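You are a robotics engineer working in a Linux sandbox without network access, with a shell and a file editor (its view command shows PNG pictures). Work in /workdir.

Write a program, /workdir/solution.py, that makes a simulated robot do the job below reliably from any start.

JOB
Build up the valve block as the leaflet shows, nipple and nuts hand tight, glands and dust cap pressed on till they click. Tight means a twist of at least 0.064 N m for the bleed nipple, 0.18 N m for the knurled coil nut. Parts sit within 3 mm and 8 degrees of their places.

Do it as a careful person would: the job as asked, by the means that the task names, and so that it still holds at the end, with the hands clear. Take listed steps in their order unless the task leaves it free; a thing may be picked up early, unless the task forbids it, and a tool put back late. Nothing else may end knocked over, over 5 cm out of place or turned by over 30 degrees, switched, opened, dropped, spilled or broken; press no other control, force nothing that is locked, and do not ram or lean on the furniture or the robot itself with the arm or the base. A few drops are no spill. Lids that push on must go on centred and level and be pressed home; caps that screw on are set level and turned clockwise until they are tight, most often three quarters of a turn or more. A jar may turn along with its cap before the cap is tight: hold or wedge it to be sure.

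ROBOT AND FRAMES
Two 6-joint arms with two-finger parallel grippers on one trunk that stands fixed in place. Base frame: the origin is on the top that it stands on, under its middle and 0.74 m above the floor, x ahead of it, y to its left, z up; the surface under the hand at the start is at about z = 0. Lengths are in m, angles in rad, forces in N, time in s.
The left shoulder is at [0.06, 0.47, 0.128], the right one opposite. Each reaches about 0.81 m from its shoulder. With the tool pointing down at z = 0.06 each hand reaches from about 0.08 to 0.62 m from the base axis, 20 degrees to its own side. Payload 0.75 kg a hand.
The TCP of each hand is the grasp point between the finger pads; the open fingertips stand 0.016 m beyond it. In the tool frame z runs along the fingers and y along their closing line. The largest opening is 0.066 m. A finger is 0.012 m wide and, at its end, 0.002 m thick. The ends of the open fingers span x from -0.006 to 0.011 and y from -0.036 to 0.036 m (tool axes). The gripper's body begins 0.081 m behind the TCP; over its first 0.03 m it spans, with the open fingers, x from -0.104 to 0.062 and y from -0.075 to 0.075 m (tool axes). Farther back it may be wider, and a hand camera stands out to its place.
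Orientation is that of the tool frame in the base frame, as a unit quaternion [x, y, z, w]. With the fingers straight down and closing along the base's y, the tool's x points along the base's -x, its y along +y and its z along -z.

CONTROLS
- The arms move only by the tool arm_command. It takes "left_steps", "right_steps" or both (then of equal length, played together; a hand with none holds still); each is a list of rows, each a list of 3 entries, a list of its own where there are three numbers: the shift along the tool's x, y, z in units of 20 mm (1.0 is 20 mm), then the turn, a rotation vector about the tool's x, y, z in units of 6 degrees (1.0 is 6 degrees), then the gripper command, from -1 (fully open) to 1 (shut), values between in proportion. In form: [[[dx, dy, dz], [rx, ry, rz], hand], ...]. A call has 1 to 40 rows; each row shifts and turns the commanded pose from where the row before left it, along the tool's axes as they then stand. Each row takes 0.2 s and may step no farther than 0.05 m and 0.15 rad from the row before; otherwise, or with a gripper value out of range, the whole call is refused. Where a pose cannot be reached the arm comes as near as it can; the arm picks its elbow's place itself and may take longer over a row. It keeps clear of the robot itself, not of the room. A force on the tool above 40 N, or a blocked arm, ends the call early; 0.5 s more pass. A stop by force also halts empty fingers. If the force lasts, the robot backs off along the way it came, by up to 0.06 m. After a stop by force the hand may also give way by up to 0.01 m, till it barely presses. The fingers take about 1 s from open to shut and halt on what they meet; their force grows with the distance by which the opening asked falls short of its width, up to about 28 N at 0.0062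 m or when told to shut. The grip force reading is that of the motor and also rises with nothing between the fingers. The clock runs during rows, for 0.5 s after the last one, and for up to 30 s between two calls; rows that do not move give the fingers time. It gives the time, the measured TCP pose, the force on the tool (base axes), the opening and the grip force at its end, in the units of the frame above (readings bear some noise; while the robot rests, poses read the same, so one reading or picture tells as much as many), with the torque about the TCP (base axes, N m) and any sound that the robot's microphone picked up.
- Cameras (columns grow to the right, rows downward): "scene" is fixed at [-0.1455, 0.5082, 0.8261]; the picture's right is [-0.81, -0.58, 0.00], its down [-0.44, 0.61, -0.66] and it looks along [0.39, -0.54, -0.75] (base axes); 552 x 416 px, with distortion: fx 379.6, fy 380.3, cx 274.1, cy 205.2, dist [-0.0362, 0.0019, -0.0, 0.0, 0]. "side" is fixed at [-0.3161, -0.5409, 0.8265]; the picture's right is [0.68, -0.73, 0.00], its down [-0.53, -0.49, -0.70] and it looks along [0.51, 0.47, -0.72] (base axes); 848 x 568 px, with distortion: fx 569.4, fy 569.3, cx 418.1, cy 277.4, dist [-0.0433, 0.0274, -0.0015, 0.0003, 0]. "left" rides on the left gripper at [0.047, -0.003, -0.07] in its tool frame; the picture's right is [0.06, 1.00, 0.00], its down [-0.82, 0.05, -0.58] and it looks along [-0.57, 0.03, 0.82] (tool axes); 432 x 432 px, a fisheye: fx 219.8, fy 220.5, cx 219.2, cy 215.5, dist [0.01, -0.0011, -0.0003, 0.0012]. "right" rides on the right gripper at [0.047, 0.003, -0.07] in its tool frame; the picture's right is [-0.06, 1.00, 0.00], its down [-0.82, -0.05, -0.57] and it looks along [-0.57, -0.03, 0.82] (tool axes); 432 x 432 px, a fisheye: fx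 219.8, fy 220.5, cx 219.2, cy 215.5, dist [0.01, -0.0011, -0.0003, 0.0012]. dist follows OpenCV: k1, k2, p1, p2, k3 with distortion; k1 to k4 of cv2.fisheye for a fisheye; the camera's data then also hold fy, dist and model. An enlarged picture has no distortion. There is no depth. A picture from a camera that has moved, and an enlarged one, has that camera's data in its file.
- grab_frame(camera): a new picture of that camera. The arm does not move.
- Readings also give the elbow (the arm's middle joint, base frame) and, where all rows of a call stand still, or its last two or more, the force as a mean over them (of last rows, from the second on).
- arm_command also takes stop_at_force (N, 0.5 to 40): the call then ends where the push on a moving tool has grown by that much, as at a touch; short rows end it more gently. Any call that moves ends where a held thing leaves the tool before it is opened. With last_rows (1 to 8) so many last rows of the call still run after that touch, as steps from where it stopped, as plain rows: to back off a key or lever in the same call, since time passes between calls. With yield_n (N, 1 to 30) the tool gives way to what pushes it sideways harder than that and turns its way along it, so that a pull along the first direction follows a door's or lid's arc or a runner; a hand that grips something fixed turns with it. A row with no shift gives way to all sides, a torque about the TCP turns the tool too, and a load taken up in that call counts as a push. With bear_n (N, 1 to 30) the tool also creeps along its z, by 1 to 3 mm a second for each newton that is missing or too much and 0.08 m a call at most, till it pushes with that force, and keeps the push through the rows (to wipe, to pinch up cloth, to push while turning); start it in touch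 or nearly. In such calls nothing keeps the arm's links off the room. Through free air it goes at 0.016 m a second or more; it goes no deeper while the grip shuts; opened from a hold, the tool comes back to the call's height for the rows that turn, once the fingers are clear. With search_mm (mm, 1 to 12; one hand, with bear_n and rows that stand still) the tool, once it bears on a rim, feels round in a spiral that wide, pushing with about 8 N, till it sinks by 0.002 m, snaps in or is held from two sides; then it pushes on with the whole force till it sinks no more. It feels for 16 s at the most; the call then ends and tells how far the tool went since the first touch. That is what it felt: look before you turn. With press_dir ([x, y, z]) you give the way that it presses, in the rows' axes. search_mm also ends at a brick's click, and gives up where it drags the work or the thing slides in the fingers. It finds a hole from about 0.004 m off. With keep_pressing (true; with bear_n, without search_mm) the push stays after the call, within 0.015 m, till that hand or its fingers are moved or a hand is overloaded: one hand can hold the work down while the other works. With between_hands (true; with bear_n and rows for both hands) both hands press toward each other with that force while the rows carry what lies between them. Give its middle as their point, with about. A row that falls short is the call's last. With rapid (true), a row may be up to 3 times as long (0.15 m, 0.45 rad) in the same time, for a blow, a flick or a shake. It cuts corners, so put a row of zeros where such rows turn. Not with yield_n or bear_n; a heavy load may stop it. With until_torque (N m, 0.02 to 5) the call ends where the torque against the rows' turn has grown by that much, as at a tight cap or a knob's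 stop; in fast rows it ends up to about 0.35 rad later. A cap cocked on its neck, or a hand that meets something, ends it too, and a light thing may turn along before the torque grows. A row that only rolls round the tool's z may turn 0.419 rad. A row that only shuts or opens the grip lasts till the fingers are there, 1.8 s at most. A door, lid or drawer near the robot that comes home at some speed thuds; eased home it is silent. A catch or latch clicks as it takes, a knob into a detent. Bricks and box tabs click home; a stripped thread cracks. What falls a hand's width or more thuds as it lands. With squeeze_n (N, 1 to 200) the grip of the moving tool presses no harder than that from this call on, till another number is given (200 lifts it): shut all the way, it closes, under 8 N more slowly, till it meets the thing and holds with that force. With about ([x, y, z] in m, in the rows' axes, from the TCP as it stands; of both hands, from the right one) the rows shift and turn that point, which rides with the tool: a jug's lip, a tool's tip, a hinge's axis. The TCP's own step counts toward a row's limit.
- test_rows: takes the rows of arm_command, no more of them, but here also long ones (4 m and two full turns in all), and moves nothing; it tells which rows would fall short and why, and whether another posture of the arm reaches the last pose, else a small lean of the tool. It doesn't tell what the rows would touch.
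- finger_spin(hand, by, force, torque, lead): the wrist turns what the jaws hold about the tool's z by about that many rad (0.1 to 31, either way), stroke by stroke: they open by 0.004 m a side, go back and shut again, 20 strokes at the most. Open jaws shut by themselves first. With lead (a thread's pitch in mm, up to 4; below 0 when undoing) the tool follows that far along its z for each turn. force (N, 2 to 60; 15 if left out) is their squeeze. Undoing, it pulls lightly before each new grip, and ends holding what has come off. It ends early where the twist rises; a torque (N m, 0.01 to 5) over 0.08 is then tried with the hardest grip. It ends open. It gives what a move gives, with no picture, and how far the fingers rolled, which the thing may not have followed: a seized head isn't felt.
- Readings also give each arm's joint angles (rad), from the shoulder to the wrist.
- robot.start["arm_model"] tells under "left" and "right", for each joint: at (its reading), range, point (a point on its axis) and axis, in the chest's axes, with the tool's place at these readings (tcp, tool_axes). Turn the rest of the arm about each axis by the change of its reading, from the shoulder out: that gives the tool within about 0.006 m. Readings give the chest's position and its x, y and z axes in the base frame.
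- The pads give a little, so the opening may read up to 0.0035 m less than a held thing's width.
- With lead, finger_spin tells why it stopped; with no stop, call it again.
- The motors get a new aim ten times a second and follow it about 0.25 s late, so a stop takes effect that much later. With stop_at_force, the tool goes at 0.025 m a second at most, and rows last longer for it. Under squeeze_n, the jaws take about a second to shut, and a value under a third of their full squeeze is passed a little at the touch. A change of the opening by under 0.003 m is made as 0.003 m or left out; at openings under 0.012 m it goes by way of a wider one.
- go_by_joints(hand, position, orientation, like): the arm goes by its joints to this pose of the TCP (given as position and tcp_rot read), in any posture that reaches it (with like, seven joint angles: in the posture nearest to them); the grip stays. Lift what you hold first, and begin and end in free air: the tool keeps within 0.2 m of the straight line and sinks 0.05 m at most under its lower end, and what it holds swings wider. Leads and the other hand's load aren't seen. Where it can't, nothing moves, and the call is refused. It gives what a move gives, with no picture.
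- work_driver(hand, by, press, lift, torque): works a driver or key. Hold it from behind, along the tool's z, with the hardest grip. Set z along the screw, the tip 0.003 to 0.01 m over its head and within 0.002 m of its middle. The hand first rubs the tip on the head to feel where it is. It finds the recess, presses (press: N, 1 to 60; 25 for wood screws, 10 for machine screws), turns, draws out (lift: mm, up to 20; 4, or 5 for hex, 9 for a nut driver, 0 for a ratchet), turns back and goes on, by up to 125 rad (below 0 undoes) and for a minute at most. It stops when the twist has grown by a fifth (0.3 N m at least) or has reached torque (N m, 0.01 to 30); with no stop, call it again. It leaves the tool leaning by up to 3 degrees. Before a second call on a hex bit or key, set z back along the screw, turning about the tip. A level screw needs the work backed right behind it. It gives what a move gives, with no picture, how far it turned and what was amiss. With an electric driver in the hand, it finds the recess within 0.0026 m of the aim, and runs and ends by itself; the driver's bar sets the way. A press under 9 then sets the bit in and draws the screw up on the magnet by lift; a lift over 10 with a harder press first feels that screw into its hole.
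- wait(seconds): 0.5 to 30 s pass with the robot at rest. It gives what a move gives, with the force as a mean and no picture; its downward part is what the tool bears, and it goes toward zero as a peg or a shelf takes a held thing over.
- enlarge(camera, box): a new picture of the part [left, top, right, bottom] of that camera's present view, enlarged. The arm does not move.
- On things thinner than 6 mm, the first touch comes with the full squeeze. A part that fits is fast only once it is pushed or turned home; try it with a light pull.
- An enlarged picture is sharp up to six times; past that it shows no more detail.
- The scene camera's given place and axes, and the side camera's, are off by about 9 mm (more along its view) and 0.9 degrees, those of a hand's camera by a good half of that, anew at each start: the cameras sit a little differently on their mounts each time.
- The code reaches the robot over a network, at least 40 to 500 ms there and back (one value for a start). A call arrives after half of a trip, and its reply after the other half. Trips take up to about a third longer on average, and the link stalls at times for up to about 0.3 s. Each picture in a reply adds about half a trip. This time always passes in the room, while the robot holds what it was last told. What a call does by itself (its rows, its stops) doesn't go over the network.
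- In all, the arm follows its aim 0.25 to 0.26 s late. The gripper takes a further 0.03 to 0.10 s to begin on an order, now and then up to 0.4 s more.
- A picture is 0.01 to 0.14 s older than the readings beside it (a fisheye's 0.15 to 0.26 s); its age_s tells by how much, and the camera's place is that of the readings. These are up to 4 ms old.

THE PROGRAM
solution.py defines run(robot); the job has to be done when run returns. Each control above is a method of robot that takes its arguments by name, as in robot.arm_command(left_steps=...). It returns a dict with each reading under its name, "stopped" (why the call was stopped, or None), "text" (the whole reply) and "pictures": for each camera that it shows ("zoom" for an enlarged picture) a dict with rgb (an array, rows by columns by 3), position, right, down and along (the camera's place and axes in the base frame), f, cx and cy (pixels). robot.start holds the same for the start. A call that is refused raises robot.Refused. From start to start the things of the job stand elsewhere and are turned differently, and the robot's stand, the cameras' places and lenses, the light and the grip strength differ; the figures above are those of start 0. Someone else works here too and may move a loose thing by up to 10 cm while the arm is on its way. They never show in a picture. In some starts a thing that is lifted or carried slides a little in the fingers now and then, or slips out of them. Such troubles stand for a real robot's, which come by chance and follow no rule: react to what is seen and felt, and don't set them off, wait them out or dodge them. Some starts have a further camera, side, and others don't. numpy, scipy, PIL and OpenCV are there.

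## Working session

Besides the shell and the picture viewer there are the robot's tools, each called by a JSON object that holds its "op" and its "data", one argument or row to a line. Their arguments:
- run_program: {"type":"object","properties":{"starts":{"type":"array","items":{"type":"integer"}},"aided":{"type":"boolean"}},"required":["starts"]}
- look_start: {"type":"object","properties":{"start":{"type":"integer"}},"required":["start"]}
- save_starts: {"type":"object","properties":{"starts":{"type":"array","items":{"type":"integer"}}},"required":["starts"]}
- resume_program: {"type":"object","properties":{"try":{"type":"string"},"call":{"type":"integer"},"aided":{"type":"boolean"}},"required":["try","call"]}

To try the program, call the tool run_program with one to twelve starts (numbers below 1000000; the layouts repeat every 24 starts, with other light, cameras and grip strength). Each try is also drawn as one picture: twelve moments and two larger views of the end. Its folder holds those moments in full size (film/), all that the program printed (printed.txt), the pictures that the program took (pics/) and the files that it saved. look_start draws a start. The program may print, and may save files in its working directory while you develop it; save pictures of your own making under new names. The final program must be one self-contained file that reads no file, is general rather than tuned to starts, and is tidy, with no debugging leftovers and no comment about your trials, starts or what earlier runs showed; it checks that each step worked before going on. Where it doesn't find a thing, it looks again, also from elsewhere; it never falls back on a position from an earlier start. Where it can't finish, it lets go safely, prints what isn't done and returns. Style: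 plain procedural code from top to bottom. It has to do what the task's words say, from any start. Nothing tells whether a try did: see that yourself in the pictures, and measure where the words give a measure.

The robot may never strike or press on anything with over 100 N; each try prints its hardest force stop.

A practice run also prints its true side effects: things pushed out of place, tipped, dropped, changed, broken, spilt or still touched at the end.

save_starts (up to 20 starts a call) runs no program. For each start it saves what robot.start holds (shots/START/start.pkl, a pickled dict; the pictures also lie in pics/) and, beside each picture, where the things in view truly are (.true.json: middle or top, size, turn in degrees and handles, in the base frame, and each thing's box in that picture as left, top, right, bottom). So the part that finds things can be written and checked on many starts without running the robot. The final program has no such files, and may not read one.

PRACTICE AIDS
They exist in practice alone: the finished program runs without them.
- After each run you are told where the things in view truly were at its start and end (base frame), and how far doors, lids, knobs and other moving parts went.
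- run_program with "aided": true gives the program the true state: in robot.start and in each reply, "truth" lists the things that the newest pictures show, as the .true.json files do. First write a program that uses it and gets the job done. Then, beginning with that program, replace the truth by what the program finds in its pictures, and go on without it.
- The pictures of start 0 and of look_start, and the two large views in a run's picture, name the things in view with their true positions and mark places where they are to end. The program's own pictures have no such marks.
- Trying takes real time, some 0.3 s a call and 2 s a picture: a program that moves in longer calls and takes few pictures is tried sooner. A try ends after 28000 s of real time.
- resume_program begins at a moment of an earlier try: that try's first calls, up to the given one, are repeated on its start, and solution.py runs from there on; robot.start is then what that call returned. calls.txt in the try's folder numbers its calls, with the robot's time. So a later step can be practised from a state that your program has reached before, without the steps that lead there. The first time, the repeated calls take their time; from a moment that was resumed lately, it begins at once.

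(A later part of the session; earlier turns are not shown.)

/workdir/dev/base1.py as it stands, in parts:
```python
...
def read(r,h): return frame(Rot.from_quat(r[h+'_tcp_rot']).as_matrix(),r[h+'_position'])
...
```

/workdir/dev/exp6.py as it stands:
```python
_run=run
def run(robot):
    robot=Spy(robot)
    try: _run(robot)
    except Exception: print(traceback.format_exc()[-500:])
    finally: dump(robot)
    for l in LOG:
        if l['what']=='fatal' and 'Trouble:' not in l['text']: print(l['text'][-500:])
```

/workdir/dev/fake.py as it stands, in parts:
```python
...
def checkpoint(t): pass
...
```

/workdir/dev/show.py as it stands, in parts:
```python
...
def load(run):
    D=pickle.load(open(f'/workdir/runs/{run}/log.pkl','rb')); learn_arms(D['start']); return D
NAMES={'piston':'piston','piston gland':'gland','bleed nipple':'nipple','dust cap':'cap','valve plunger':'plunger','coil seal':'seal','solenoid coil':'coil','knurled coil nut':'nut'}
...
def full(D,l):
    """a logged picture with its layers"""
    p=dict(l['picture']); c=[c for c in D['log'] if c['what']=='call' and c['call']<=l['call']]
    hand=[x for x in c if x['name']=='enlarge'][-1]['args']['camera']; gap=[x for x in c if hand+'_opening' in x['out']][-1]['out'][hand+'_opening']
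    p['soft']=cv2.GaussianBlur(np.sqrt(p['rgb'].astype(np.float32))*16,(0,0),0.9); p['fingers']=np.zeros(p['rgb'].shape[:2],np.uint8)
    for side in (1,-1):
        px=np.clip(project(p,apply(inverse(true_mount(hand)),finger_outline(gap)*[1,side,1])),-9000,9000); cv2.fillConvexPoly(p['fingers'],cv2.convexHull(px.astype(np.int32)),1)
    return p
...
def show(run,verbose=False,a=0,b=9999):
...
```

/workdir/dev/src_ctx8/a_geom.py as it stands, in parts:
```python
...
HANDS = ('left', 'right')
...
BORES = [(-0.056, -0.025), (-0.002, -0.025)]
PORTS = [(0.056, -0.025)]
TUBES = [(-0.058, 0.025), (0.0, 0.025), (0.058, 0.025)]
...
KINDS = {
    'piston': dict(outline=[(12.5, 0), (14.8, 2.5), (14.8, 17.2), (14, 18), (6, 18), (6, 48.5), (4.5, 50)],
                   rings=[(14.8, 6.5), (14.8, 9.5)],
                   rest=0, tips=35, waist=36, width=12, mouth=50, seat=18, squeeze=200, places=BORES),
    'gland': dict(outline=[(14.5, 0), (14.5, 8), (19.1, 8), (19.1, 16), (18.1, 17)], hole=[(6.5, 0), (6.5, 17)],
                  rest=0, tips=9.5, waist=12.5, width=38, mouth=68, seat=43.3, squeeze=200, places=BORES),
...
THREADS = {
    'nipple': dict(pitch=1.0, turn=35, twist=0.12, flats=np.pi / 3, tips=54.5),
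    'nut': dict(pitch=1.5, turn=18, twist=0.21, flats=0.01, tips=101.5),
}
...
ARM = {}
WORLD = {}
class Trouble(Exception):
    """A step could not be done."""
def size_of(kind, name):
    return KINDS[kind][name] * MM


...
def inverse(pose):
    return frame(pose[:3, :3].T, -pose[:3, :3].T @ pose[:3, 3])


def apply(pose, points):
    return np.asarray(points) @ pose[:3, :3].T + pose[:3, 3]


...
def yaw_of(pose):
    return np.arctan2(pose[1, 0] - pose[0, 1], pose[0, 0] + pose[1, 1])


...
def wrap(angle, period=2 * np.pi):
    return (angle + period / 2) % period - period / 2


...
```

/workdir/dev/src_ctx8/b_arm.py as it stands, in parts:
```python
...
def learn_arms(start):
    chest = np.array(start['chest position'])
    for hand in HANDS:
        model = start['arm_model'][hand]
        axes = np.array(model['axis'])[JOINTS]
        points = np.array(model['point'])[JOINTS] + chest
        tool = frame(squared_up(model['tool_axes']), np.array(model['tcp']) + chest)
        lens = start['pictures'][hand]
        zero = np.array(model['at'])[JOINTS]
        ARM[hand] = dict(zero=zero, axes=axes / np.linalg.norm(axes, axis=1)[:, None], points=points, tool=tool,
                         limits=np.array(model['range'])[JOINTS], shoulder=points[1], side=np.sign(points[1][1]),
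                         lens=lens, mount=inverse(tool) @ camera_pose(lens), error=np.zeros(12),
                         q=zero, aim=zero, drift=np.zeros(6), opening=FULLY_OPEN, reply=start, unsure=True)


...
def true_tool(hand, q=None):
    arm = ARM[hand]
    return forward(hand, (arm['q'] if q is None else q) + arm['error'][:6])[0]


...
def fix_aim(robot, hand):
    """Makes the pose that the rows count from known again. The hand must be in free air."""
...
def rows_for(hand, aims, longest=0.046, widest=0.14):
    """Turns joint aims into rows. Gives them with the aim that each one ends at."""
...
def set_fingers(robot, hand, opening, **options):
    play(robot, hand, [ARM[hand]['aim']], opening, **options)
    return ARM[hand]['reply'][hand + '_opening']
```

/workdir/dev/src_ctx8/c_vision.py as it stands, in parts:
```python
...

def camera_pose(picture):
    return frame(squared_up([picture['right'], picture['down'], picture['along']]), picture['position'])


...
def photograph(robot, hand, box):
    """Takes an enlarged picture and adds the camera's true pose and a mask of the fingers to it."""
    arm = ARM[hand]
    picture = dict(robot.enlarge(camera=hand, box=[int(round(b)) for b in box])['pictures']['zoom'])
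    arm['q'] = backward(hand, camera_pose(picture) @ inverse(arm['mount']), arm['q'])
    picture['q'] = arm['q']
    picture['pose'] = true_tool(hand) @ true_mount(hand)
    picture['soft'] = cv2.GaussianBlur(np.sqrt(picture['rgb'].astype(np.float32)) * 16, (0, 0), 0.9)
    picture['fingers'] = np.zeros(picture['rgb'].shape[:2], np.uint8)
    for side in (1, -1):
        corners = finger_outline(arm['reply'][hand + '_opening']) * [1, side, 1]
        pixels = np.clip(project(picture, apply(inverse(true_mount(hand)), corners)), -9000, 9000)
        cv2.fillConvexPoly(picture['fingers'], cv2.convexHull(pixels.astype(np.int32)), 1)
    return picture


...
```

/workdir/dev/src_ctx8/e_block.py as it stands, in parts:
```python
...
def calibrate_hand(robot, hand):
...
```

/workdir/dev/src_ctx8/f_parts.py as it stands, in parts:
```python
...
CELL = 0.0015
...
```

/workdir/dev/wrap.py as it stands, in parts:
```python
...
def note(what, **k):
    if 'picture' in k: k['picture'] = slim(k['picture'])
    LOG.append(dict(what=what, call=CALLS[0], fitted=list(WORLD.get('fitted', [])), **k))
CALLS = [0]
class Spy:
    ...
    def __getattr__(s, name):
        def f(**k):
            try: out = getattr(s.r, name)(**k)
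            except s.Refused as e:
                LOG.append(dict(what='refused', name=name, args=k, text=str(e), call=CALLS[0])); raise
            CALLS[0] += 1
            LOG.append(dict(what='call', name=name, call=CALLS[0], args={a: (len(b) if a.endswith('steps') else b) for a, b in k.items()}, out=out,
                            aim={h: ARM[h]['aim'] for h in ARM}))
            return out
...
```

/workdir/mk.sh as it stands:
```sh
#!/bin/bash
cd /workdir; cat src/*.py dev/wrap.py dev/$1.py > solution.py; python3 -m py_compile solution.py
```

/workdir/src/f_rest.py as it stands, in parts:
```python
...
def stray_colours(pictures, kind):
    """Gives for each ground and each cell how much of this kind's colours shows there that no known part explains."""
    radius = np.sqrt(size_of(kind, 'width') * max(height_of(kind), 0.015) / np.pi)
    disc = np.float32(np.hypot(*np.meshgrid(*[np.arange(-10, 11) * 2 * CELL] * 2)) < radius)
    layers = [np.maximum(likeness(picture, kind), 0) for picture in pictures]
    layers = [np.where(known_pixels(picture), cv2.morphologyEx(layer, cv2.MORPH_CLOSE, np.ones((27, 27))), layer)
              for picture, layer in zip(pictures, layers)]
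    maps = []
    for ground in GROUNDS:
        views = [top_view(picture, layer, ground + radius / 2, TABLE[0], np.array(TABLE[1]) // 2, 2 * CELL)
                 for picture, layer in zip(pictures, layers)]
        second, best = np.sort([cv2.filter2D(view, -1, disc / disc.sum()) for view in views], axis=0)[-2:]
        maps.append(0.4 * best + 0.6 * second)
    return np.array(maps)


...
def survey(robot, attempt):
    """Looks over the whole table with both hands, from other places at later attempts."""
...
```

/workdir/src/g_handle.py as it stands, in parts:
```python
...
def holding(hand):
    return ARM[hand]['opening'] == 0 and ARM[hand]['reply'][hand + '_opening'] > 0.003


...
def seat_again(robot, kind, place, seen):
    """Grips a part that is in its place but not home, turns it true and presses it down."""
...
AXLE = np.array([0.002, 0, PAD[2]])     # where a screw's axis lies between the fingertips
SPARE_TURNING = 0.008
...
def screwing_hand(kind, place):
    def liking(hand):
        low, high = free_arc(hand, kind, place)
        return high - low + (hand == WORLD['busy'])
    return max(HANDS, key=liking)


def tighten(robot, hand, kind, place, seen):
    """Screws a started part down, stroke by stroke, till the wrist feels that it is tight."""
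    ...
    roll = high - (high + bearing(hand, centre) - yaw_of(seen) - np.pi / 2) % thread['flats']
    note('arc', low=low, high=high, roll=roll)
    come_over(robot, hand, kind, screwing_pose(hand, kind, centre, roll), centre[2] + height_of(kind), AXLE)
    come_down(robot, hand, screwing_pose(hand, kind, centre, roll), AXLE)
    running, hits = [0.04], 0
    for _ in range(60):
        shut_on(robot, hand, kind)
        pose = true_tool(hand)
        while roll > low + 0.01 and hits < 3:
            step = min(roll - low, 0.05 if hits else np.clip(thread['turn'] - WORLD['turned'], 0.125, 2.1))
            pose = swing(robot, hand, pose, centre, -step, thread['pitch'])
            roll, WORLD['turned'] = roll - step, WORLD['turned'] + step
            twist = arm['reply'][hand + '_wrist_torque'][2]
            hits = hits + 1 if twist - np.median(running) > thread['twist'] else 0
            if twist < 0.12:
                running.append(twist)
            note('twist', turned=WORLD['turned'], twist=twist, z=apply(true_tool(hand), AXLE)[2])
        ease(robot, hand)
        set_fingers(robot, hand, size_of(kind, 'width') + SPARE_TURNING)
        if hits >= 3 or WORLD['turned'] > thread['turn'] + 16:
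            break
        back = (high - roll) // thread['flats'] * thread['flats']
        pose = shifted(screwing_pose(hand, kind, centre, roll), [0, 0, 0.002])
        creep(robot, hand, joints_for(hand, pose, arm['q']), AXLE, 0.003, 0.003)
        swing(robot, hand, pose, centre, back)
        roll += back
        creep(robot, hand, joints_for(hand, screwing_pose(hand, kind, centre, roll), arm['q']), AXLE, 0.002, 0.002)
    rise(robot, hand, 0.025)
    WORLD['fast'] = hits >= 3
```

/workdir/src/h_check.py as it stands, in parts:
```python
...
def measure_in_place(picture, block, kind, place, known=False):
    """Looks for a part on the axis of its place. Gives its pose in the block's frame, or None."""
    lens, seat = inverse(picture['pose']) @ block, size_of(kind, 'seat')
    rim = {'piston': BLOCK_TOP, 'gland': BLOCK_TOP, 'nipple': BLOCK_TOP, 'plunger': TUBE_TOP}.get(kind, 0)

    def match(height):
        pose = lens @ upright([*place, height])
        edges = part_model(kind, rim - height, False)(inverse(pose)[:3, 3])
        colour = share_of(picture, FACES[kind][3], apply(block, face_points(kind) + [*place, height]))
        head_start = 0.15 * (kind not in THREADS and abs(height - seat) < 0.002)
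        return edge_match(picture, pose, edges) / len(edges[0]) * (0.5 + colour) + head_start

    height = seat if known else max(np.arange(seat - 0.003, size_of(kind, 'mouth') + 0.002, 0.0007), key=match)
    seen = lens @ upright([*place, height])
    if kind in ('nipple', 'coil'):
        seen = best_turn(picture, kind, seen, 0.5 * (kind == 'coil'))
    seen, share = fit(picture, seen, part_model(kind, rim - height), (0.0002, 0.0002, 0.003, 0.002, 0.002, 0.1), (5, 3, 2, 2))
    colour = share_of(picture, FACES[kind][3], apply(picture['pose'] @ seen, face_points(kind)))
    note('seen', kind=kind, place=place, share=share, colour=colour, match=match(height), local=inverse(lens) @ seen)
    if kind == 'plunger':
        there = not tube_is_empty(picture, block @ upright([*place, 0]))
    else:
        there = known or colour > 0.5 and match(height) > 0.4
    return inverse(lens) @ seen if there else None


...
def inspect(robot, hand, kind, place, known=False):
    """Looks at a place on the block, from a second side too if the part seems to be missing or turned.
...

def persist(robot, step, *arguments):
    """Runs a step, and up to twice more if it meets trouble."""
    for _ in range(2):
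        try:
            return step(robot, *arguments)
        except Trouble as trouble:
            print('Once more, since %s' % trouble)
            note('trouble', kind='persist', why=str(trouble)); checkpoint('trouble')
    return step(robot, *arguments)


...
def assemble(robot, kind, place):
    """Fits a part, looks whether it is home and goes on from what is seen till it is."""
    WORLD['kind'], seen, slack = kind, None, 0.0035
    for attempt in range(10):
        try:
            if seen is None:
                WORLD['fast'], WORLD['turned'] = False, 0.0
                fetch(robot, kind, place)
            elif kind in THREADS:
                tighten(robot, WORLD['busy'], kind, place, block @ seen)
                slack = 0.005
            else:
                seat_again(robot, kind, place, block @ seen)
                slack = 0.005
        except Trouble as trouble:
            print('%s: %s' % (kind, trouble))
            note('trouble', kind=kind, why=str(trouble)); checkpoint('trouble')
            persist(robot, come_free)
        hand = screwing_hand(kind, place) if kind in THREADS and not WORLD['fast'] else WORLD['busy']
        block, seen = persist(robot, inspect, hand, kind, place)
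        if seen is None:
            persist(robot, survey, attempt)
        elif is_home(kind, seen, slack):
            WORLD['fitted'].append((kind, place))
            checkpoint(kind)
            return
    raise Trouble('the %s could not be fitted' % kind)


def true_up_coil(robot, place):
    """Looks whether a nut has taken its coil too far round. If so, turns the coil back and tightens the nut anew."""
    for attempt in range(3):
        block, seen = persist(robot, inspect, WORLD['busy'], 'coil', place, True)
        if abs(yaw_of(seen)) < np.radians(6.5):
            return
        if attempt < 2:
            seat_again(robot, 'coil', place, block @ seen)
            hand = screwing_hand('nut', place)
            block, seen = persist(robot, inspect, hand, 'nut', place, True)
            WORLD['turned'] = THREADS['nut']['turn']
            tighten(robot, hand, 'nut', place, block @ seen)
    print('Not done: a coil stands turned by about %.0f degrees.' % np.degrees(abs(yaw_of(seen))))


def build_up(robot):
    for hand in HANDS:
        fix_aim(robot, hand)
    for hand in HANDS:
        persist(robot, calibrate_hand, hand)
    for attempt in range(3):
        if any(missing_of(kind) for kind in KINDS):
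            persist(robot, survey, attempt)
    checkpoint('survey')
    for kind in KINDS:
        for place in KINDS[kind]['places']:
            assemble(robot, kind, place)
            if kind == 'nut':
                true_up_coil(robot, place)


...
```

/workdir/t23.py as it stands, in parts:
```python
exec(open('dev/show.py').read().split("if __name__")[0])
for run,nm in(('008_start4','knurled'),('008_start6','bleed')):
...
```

```bash
cd /workdir && python3 - <<'E'
from dev.sub import *
sub('src/b_arm.py',
"""                         lens=lens, mount=inverse(tool) @ camera_pose(lens), error=np.zeros(12),
""","""                         lens=lens, gains=colour_gains(lens), mount=inverse(tool) @ camera_pose(lens), error=np.zeros(12),
""")
sub('src/c_vision.py',
"""def camera_pose(picture):""",
'''TABLE_COLOUR = np.array([88, 110, 135])


def colour_gains(picture):
    """Gives the factors that take out a camera's cast, from the table's blue in a picture."""
    pixels = cv2.GaussianBlur(picture['rgb'], (0, 0), 1.5)[10:150, 80:350].reshape(-1, 3) + 1.0
    pixels = pixels[pixels[:, 1] > 45]
    blueness = pixels[:, 2] / pixels[:, 0]
    gains = TABLE_COLOUR / np.median(pixels[blueness > np.percentile(blueness, 70)], axis=0)
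    return np.float32(gains / gains[1] ** 0.3)


def camera_pose(picture):''',
"""    picture['q'] = arm['q']
""","""    glare = picture['rgb'].min(axis=2, keepdims=True) > 245
    picture['rgb'] = np.where(glare, 255, np.clip(picture['rgb'] * arm['gains'], 0, 255)).astype(np.uint8)
    picture['q'] = arm['q']
""")
sub('src/a_geom.py',"pitch=1.0, turn=35,","pitch=1.0, turn=36,","pitch=1.5, turn=18,","pitch=1.5, turn=20,")
sub('src/g_handle.py',
"""        while roll > low + 0.01 and hits < 3:
""","""        while roll > low + 0.01 and hits < 3 and apply(true_tool(hand), AXLE)[2] < apply(pose, AXLE)[2] + 0.0025:
""",
"""        set_fingers(robot, hand, size_of(kind, 'width') + SPARE_TURNING)
""","""        set_fingers(robot, hand, size_of(kind, 'width') + SPARE_TURNING)
        fix_aim(robot, hand)
""")
sub('src/h_check.py',"colour > 0.5 and match(height) > 0.4","colour > 0.5 and match(height) > (0.7 if kind == 'coil' else 0.4)")
E
cat t61.py
```

```text
import sys,time; sys.path.insert(0,'/workdir/dev')
from show import *
import show
from multiprocessing import Pool
cv2.setNumThreads(1)
def one(n):
    D=load('017_start%d'%n); C={l['tag']:l['call'] for l in D['log'] if l['what']=='state'}; out=[]; N=[]
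    show.note=lambda w,**k: N.append(dict(k,what=w))
    state_at(D,C['survey']); P0=[full(D,l) for l in D['log'] if l['what']=='survey' and l['call']<=C['survey']]
    t=time.time(); usual={k:stray_colours(P0,k) for k in KINDS}; out.append('s%d usual %.0fs  seal wood %s'%(n,time.time()-t,['%.2f'%max(share_of(p,'wood',circle(*q['pose'][:2,3],RACK_TOP,.016)[0]) for p in P0) for q in WORLD['parts'] if q['kind']=='seal']))
    state_at(D,C['dropped']); P=[full(D,l) for l in D['log'] if l['what']=='survey' and l['call']>C['dropped']]; old=list(WORLD['parts']); WORLD.update(usual=usual,decoys=[])
    T=truths(D,C['dropped'],C['end']); T=[t for t in T if all(np.hypot(*(t['centre'][:2]-p['pose'][:2,3]))>.012 or t.get('tilt',0)>20 for p in old)]
    T+=[dict(kind='nut',centre=[x/1000,y/1000,.013]) for x,y in {0:[(160,-252)],7:[(390,318)],9:[(125,-153)],4:[(185,-168)]}.get(n,[])]
    for kind in KINDS:
        WORLD['parts']=list(old); N.clear()
        for _ in range(9): find_fallen(P,kind)
        s='  %-7s true %s | '%(kind,' '.join('(%.0f,%.0f,%.0f)'%tuple(np.array(t['centre'])*1000) for t in T if t['kind']==kind))
        for c in N:
            d,k=min([(np.hypot(*(t['centre'][:2]-c['spot'][:2])),t['kind']) for t in T])
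            if (k==kind or d>.035) and s.count(';')<3: s+='%.2f g%.0f %s; '%(c['match'],c['spot'][2]*1000,('OK%.0f'%(d*1000) if k==kind else k) if d<.035 else '(%.0f,%.0f)'%tuple(c['spot'][:2]*1000))
        out.append(s)
    return out
if __name__=='__main__':
    for o in Pool(2).map(one,[int(a) for a in sys.argv[1:]] or (0,2,4,5,7,9),1): print('\n'.join(o))
```

```bash
cd /workdir && python3 - <<'E'
from dev.sub import *
sub('dev/show.py',"learn_arms(D['start']); return D","learn_arms(D['start']); D['raw']=run<'019'; return D",
"    p['soft']=cv2.GaussianBlur","    if D['raw']: p['rgb']=np.where(p['rgb'].min(axis=2,keepdims=True)>245,255,np.clip(p['rgb']*ARM[hand]['gains'],0,255)).astype(np.uint8)\n    p['soft']=cv2.GaussianBlur")
E
python3 t61.py > /tmp/before.txt; python3 - <<'E'
from dev.sub import *
sub('src/f_rest.py',
"""    disc = np.float32(np.hypot(*np.meshgrid(*[np.arange(-10, 11) * 2 * CELL] * 2)) < radius)
""","""    off = np.hypot(*np.meshgrid(*[np.arange(-15, 16) * 2 * CELL] * 2)) - radius
    disc, ring = off < 0, (off > 0.01) & (off < 0.022)
    blob = np.float32(disc / disc.sum() - 0.8 * ring / ring.sum())
""","[cv2.filter2D(view, -1, disc / disc.sum()) for view in views], axis=0)[-2:]","[cv2.filter2D(view, -1, blob).clip(0) for view in views], axis=0)[-2:]")
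E
python3 t61.py > /tmp/after.txt; paste -d'\n' /tmp/before.txt /tmp/after.txt | grep -v usual | sed 's/true.*|//' | awk 'NR%2{a=$0;next}{printf "%-75s ## %s\n",a,$0}' | cut -c1-170
```

```text
  piston   0.97 g0 OK5; 0.56 g0 (335,-210); 0.28 g0 (254,-45);              ##   piston   0.96 g0 OK5; 0.50 g0 (332,-213); 0.27 g0 (242,-54); 
  gland    0.98 g0 OK7;                                                     ##   gland    0.98 g0 OK7; 
  nipple   0.70 g0 (335,-210); 0.55 g0 OK13;                                ##   nipple   0.60 g0 (332,-210); 0.55 g0 OK13; 0.33 g0 (338,-276); 
  cap      0.98 g0 OK3; 0.35 g0 (272,234); 0.40 g30 (239,201);              ##   cap      0.98 g0 OK3; 0.35 g0 (272,234); 0.40 g30 (239,201); 
  plunger  0.64 g0 OK6; 0.31 g0 (254,-39); 0.17 g0 (284,-228);              ##   plunger  0.62 g0 OK6; 0.28 g0 (248,-48); 0.13 g0 (287,-240); 
  seal     0.74 g0 OK6; 0.43 g50 OK9; 0.24 g0 (227,-144);                   ##   seal     0.74 g0 OK6; 0.38 g50 OK9; 0.24 g0 (227,-144); 
  coil     0.86 g0 OK6; 0.34 g0 (335,-207); 0.15 g0 (257,-54);              ##   coil     0.89 g0 OK9; 0.36 g0 (332,-216); 0.16 g0 (248,-57); 
  nut      0.85 g0 OK1; 0.57 g0 (335,-210); 0.35 g0 (341,-264);             ##   nut      0.84 g0 OK1; 0.54 g0 (332,-210); 0.28 g0 (338,-273); 
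  piston                                                                    ##   piston   0.13 g30 (299,-237); 
  gland    0.98 g0 OK2;                                                     ##   gland    0.98 g0 OK2; 
  nipple   0.76 g0 OK1;                                                     ##   nipple   0.76 g0 OK1; 0.13 g0 (326,-255); 0.13 g30 (299,-237); 
  cap      0.88 g0 OK1; 0.49 g30 (251,93); 0.46 g30 (272,132);              ##   cap      0.88 g0 OK1; 0.49 g30 (251,93); 0.46 g30 (272,132); 
  plunger  0.15 g0 OK15; 0.13 g0 (-130,-123);                               ##   plunger  0.19 g0 OK15; 
  seal     0.59 g0 OK6; 0.56 g50 OK22; 0.41 g50 OK12;                       ##   seal     0.59 g0 OK6; 0.46 g50 OK19; 0.28 g0 (221,-147); 
  coil     0.82 g0 OK5;                                                     ##   coil     0.67 g0 OK4; 
  nut      0.90 g0 OK6;                                                     ##   nut      0.90 g0 OK6; 0.14 g30 (296,-234); 
  piston   0.95 g0 OK13; 0.31 g0 (290,162); 0.13 g0 (89,237);               ##   piston   0.92 g0 OK13; 0.20 g0 (296,168); 0.13 g0 (89,237); 
  gland                                                                     ##   gland    
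  nipple   0.67 g50 OK6;                                                    ##   nipple   0.67 g50 OK6; 0.17 g30 (299,-225); 
  cap      0.28 g0 (314,-162); 0.21 g0 (308,-222); 0.26 g30 (245,81);       ##   cap      0.28 g0 (314,-162); 0.21 g0 (308,-222); 0.26 g30 (245,81); 
  plunger  0.45 g30 (257,162); 0.39 g0 (284,165); 0.16 g0 (92,237);         ##   plunger  0.43 g30 (257,162); 0.35 g0 (284,165); 0.16 g0 (92,237); 
  seal     0.66 g0 OK2; 0.64 g0 OK7;                                        ##   seal     0.66 g0 OK2; 0.64 g0 OK7; 
  coil     0.74 g0 OK6; 0.17 g0 (296,162);                                  ##   coil     0.61 g0 OK4; 0.12 g0 (278,162); 
  nut                                                                       ##   nut      
  piston   0.96 g0 OK27; 0.30 g0 (203,24);                                  ##   piston   0.60 g0 OK27; 0.30 g0 (188,6); 0.28 g0 (203,27); 
  gland    0.97 g0 OK9;                                                     ##   gland    0.96 g0 OK9; 
  nipple   0.67 g0 OK9;                                                     ##   nipple   0.67 g0 OK9; 
  cap      0.92 g0 OK7; 0.37 g0 (29,-114); 0.18 g0 (-34,267);               ##   cap      0.92 g0 OK7; 0.37 g0 (29,-114); 0.18 g0 (-34,267); 
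  plunger  0.62 g0 OK4; 0.36 g0 (191,6);                                    ##   plunger  0.53 g0 OK16; 0.35 g0 (188,3); 0.31 g0 (203,27); 
  seal     0.69 g0 OK5; 0.50 g50 OK5;                                       ##   seal     0.69 g0 OK5; 0.50 g50 OK5; 
  coil     0.91 g0 OK16; 0.14 g0 (185,3);                                   ##   coil     0.91 g0 OK16; 0.18 g0 (185,3); 
  nut      0.92 g0 OK5;                                                     ##   nut      0.75 g0 OK5; 
  piston   0.93 g0 OK24; 0.12 g0 (467,-159);                                ##   piston   0.81 g0 OK24; 0.67 g0 (248,-99); 
  gland    1.00 g0 OK13; 0.26 g0 (158,-192);                                ##   gland    1.00 g0 OK13; 0.26 g0 (158,-192); 
  nipple   0.70 g0 OK9; 0.41 g0 (245,-93);                                  ##   nipple   0.69 g0 OK9; 0.41 g0 (245,-93); 
  cap      0.91 g0 OK6; 0.25 g0 (8,231); 0.22 g0 (77,-132);                 ##   cap      0.91 g0 OK6; 0.25 g0 (8,231); 0.22 g0 (77,-132); 
  plunger  0.70 g0 OK10; 0.21 g0 (260,-63); 0.14 g0 (467,-165);             ##   plunger  0.65 g0 OK10; 0.17 g0 (263,-69); 
  seal     0.61 g0 OK4; 0.43 g50 OK10;                                      ##   seal     0.61 g0 OK4; 0.43 g50 OK10; 
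  coil     0.84 g0 OK18;                                                    ##   coil     0.80 g0 OK12; 
  nut      0.84 g0 OK2; 0.31 g0 (245,-93);                                  ##   nut      0.84 g0 OK2; 0.31 g0 (245,-93); 
  piston   0.97 g0 OK8; 0.17 g0 (440,186); 0.15 g0 (449,54);                ##   piston   0.92 g0 OK8; 0.20 g0 (437,186); 0.13 g0 (443,60); 
  gland    1.00 g0 OK3; 0.22 g0 (467,195); 0.15 g0 (467,66);                ##   gland    1.00 g0 OK6; 0.25 g0 (467,192); 0.15 g0 (467,66); 
  nipple   0.69 g0 OK4;                                                     ##   nipple   0.63 g0 OK3; 
  cap      0.98 g0 OK1; 0.47 g0 (281,99); 0.22 g0 (296,72);                 ##   cap      0.98 g0 OK1; 0.47 g0 (281,99); 0.22 g0 (296,72); 
  plunger  0.57 g0 OK9; 0.21 g0 (443,189); 0.17 g0 (449,60);                ##   plunger  0.56 g0 OK2; 0.22 g0 (440,186); 0.14 g0 (443,63); 
  seal     0.84 g0 OK4; 0.62 g50 OK5; 0.41 g0 OK25;                         ##   seal     0.84 g0 OK2; 0.62 g50 OK5; 0.36 g0 OK25; 
  coil     0.62 g0 OK7;                                                     ##   coil     0.50 g0 OK7; 0.13 g0 (431,180); 0.12 g0 (437,60); 
  nut      0.84 g0 OK6;                                                     ##   nut      0.84 g0 OK6; 
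```

```bash
cd /workdir && python3 - <<'E'
from dev.sub import *
sub('dev/wrap.py',"out=out,\n","out={a: b for a, b in out.items() if a != 'pictures'},\n")
cut('src/h_check.py','def true_up_coil','def build_up','''def true_up_coil(robot, place):
    """Looks whether a nut has taken its coil too far round. If so, turns the coil back and tightens the nut anew."""
    for _ in range(3):
        block, seen = persist(robot, inspect, WORLD['busy'], 'coil', place, True)
        if abs(yaw_of(seen)) < np.radians(6.5) and WORLD['fast']:
            return
        try:
            WORLD['fast'], WORLD['turned'] = False, THREADS['nut']['turn']
            if abs(yaw_of(seen)) > np.radians(4):
                seat_again(robot, 'coil', place, block @ seen)
            block, seen = inspect(robot, screwing_hand('nut', place), 'nut', place, True)
            tighten(robot, WORLD['busy'], 'nut', place, block @ seen)
        except Trouble as trouble:
            print('coil: %s' % trouble)
            note('trouble', kind='coil', why=str(trouble)); checkpoint('trouble')
            persist(robot, come_free)
    print('Not sure: a coil may stand turned, or its nut may be loose.')


''')
open('dev/exp9.py','w').write('''SLIP=dict(rows=None)
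_play=play
def play(robot,hand,aims,opening=None,**options):
    arm=ARM[hand]
    if SLIP['rows'] is not None and WORLD['held'] is not None and holding(hand) and opening is None:
        passed=rows_for(hand,aims)[1]
        if len(passed)>SLIP['rows']:
            n=SLIP['rows']; SLIP['rows']=None; w=arm['reply'][hand+'_opening']
            if n: _play(robot,hand,passed[:n])
            _play(robot,hand,passed[n:n+3],w+.007); _play(robot,hand,[arm['aim']],0); arm['unsure']=True
            raise Trouble('let fall')
        SLIP['rows']-=len(passed)
    return _play(robot,hand,aims,opening,**options)
def build_up(robot):
    rng=np.random.default_rng(int(abs(robot.start['left_position'][0]*1e5+robot.start['right_position'][1]*1e6))+SEED)
    for hand in HANDS: fix_aim(robot,hand)
    for hand in HANDS: calibrate_hand(robot,hand)
    survey(robot,0); checkpoint('survey'); tube=TUBES[rng.integers(3)]; bore=BORES[rng.integers(2)]
    for kind in TEST:
        place=bore if kind in('piston','gland') else PORTS[0] if kind in('nipple','cap') else tube
        if kind=='cap' and ('nipple',place) not in WORLD['fitted'] or kind=='nut' and ('coil',place) not in WORLD['fitted']: continue
        SLIP['rows']=int(rng.integers(6,30))
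        try: assemble(robot,kind,place)
        except Trouble as e:
            print(CALLS[0],e); checkpoint('failed'); WORLD['parts']=[p for p in WORLD['parts'] if not p.get('fell')]; WORLD['fitted'].append((kind,(9,9)))
SEED=0; TEST=list(KINDS)
_print=print
def print(*a):
    if not re.search('let fall|Not fitted',str(a[0])): _print(*[str(x)[:70] for x in a])
''' + open('dev/exp6.py').read().replace("print(","_print("))
sub('src/h_check.py',"for attempt in range(10):","for attempt in range(ATTEMPTS):","def persist(","ATTEMPTS = 10\n\n\ndef persist(")
open('dev/exp9.py','a').write('ATTEMPTS=5\n')
E
./mk.sh exp9 && python3 dev/fake.py 0 2>&1 | cut -c1-150 | tail -30
```

```text
start 0 sim 1198 real 23 views 20
   piston left 0.23 lean 0.00 take -64 put -86 
   piston left 0.23 lean 0.00 take -64 put -86 
   piston left 0.25 lean 0.00 take -86 put -86 
   gland left 0.26 lean 0.00 take -98 put -101 
   gland left 0.26 lean 0.00 take -98 put -101 
   gland left 0.26 lean 0.00 take -101 put -101 
   nipple left 0.96 lean 0.00 take -25 put -70 
   nipple left 0.96 lean 0.00 take -25 put -70 
     arc -2.6 2.6
   cap left 0.71 lean 0.00 take -5 put 50 
   cap left 0.71 lean 0.00 take -5 put 50 
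   cap left 0.59 lean 0.00 take 95 put 80 
   plunger left 0.11 lean 0.00 take -55 put -46 
   plunger left 0.11 lean 0.00 take -55 put -46 
   plunger left 0.00 lean 0.00 take -2 put -2 
   seal right 1.29 lean 0.00 take -90 put -72 
   seal right 0.79 lean 0.00 take -90 put -72 
   seal right 1.33 lean 0.00 take -72 put -72 
   coil right 0.54 lean 0.00 take -19 put -31 
   coil right 0.54 lean 0.00 take -19 put -31 
   nut right 0.14 lean 0.00 take -12 put 48 
   nut right 0.14 lean 0.00 take -12 put 48 
     arc -2.6 2.6
```

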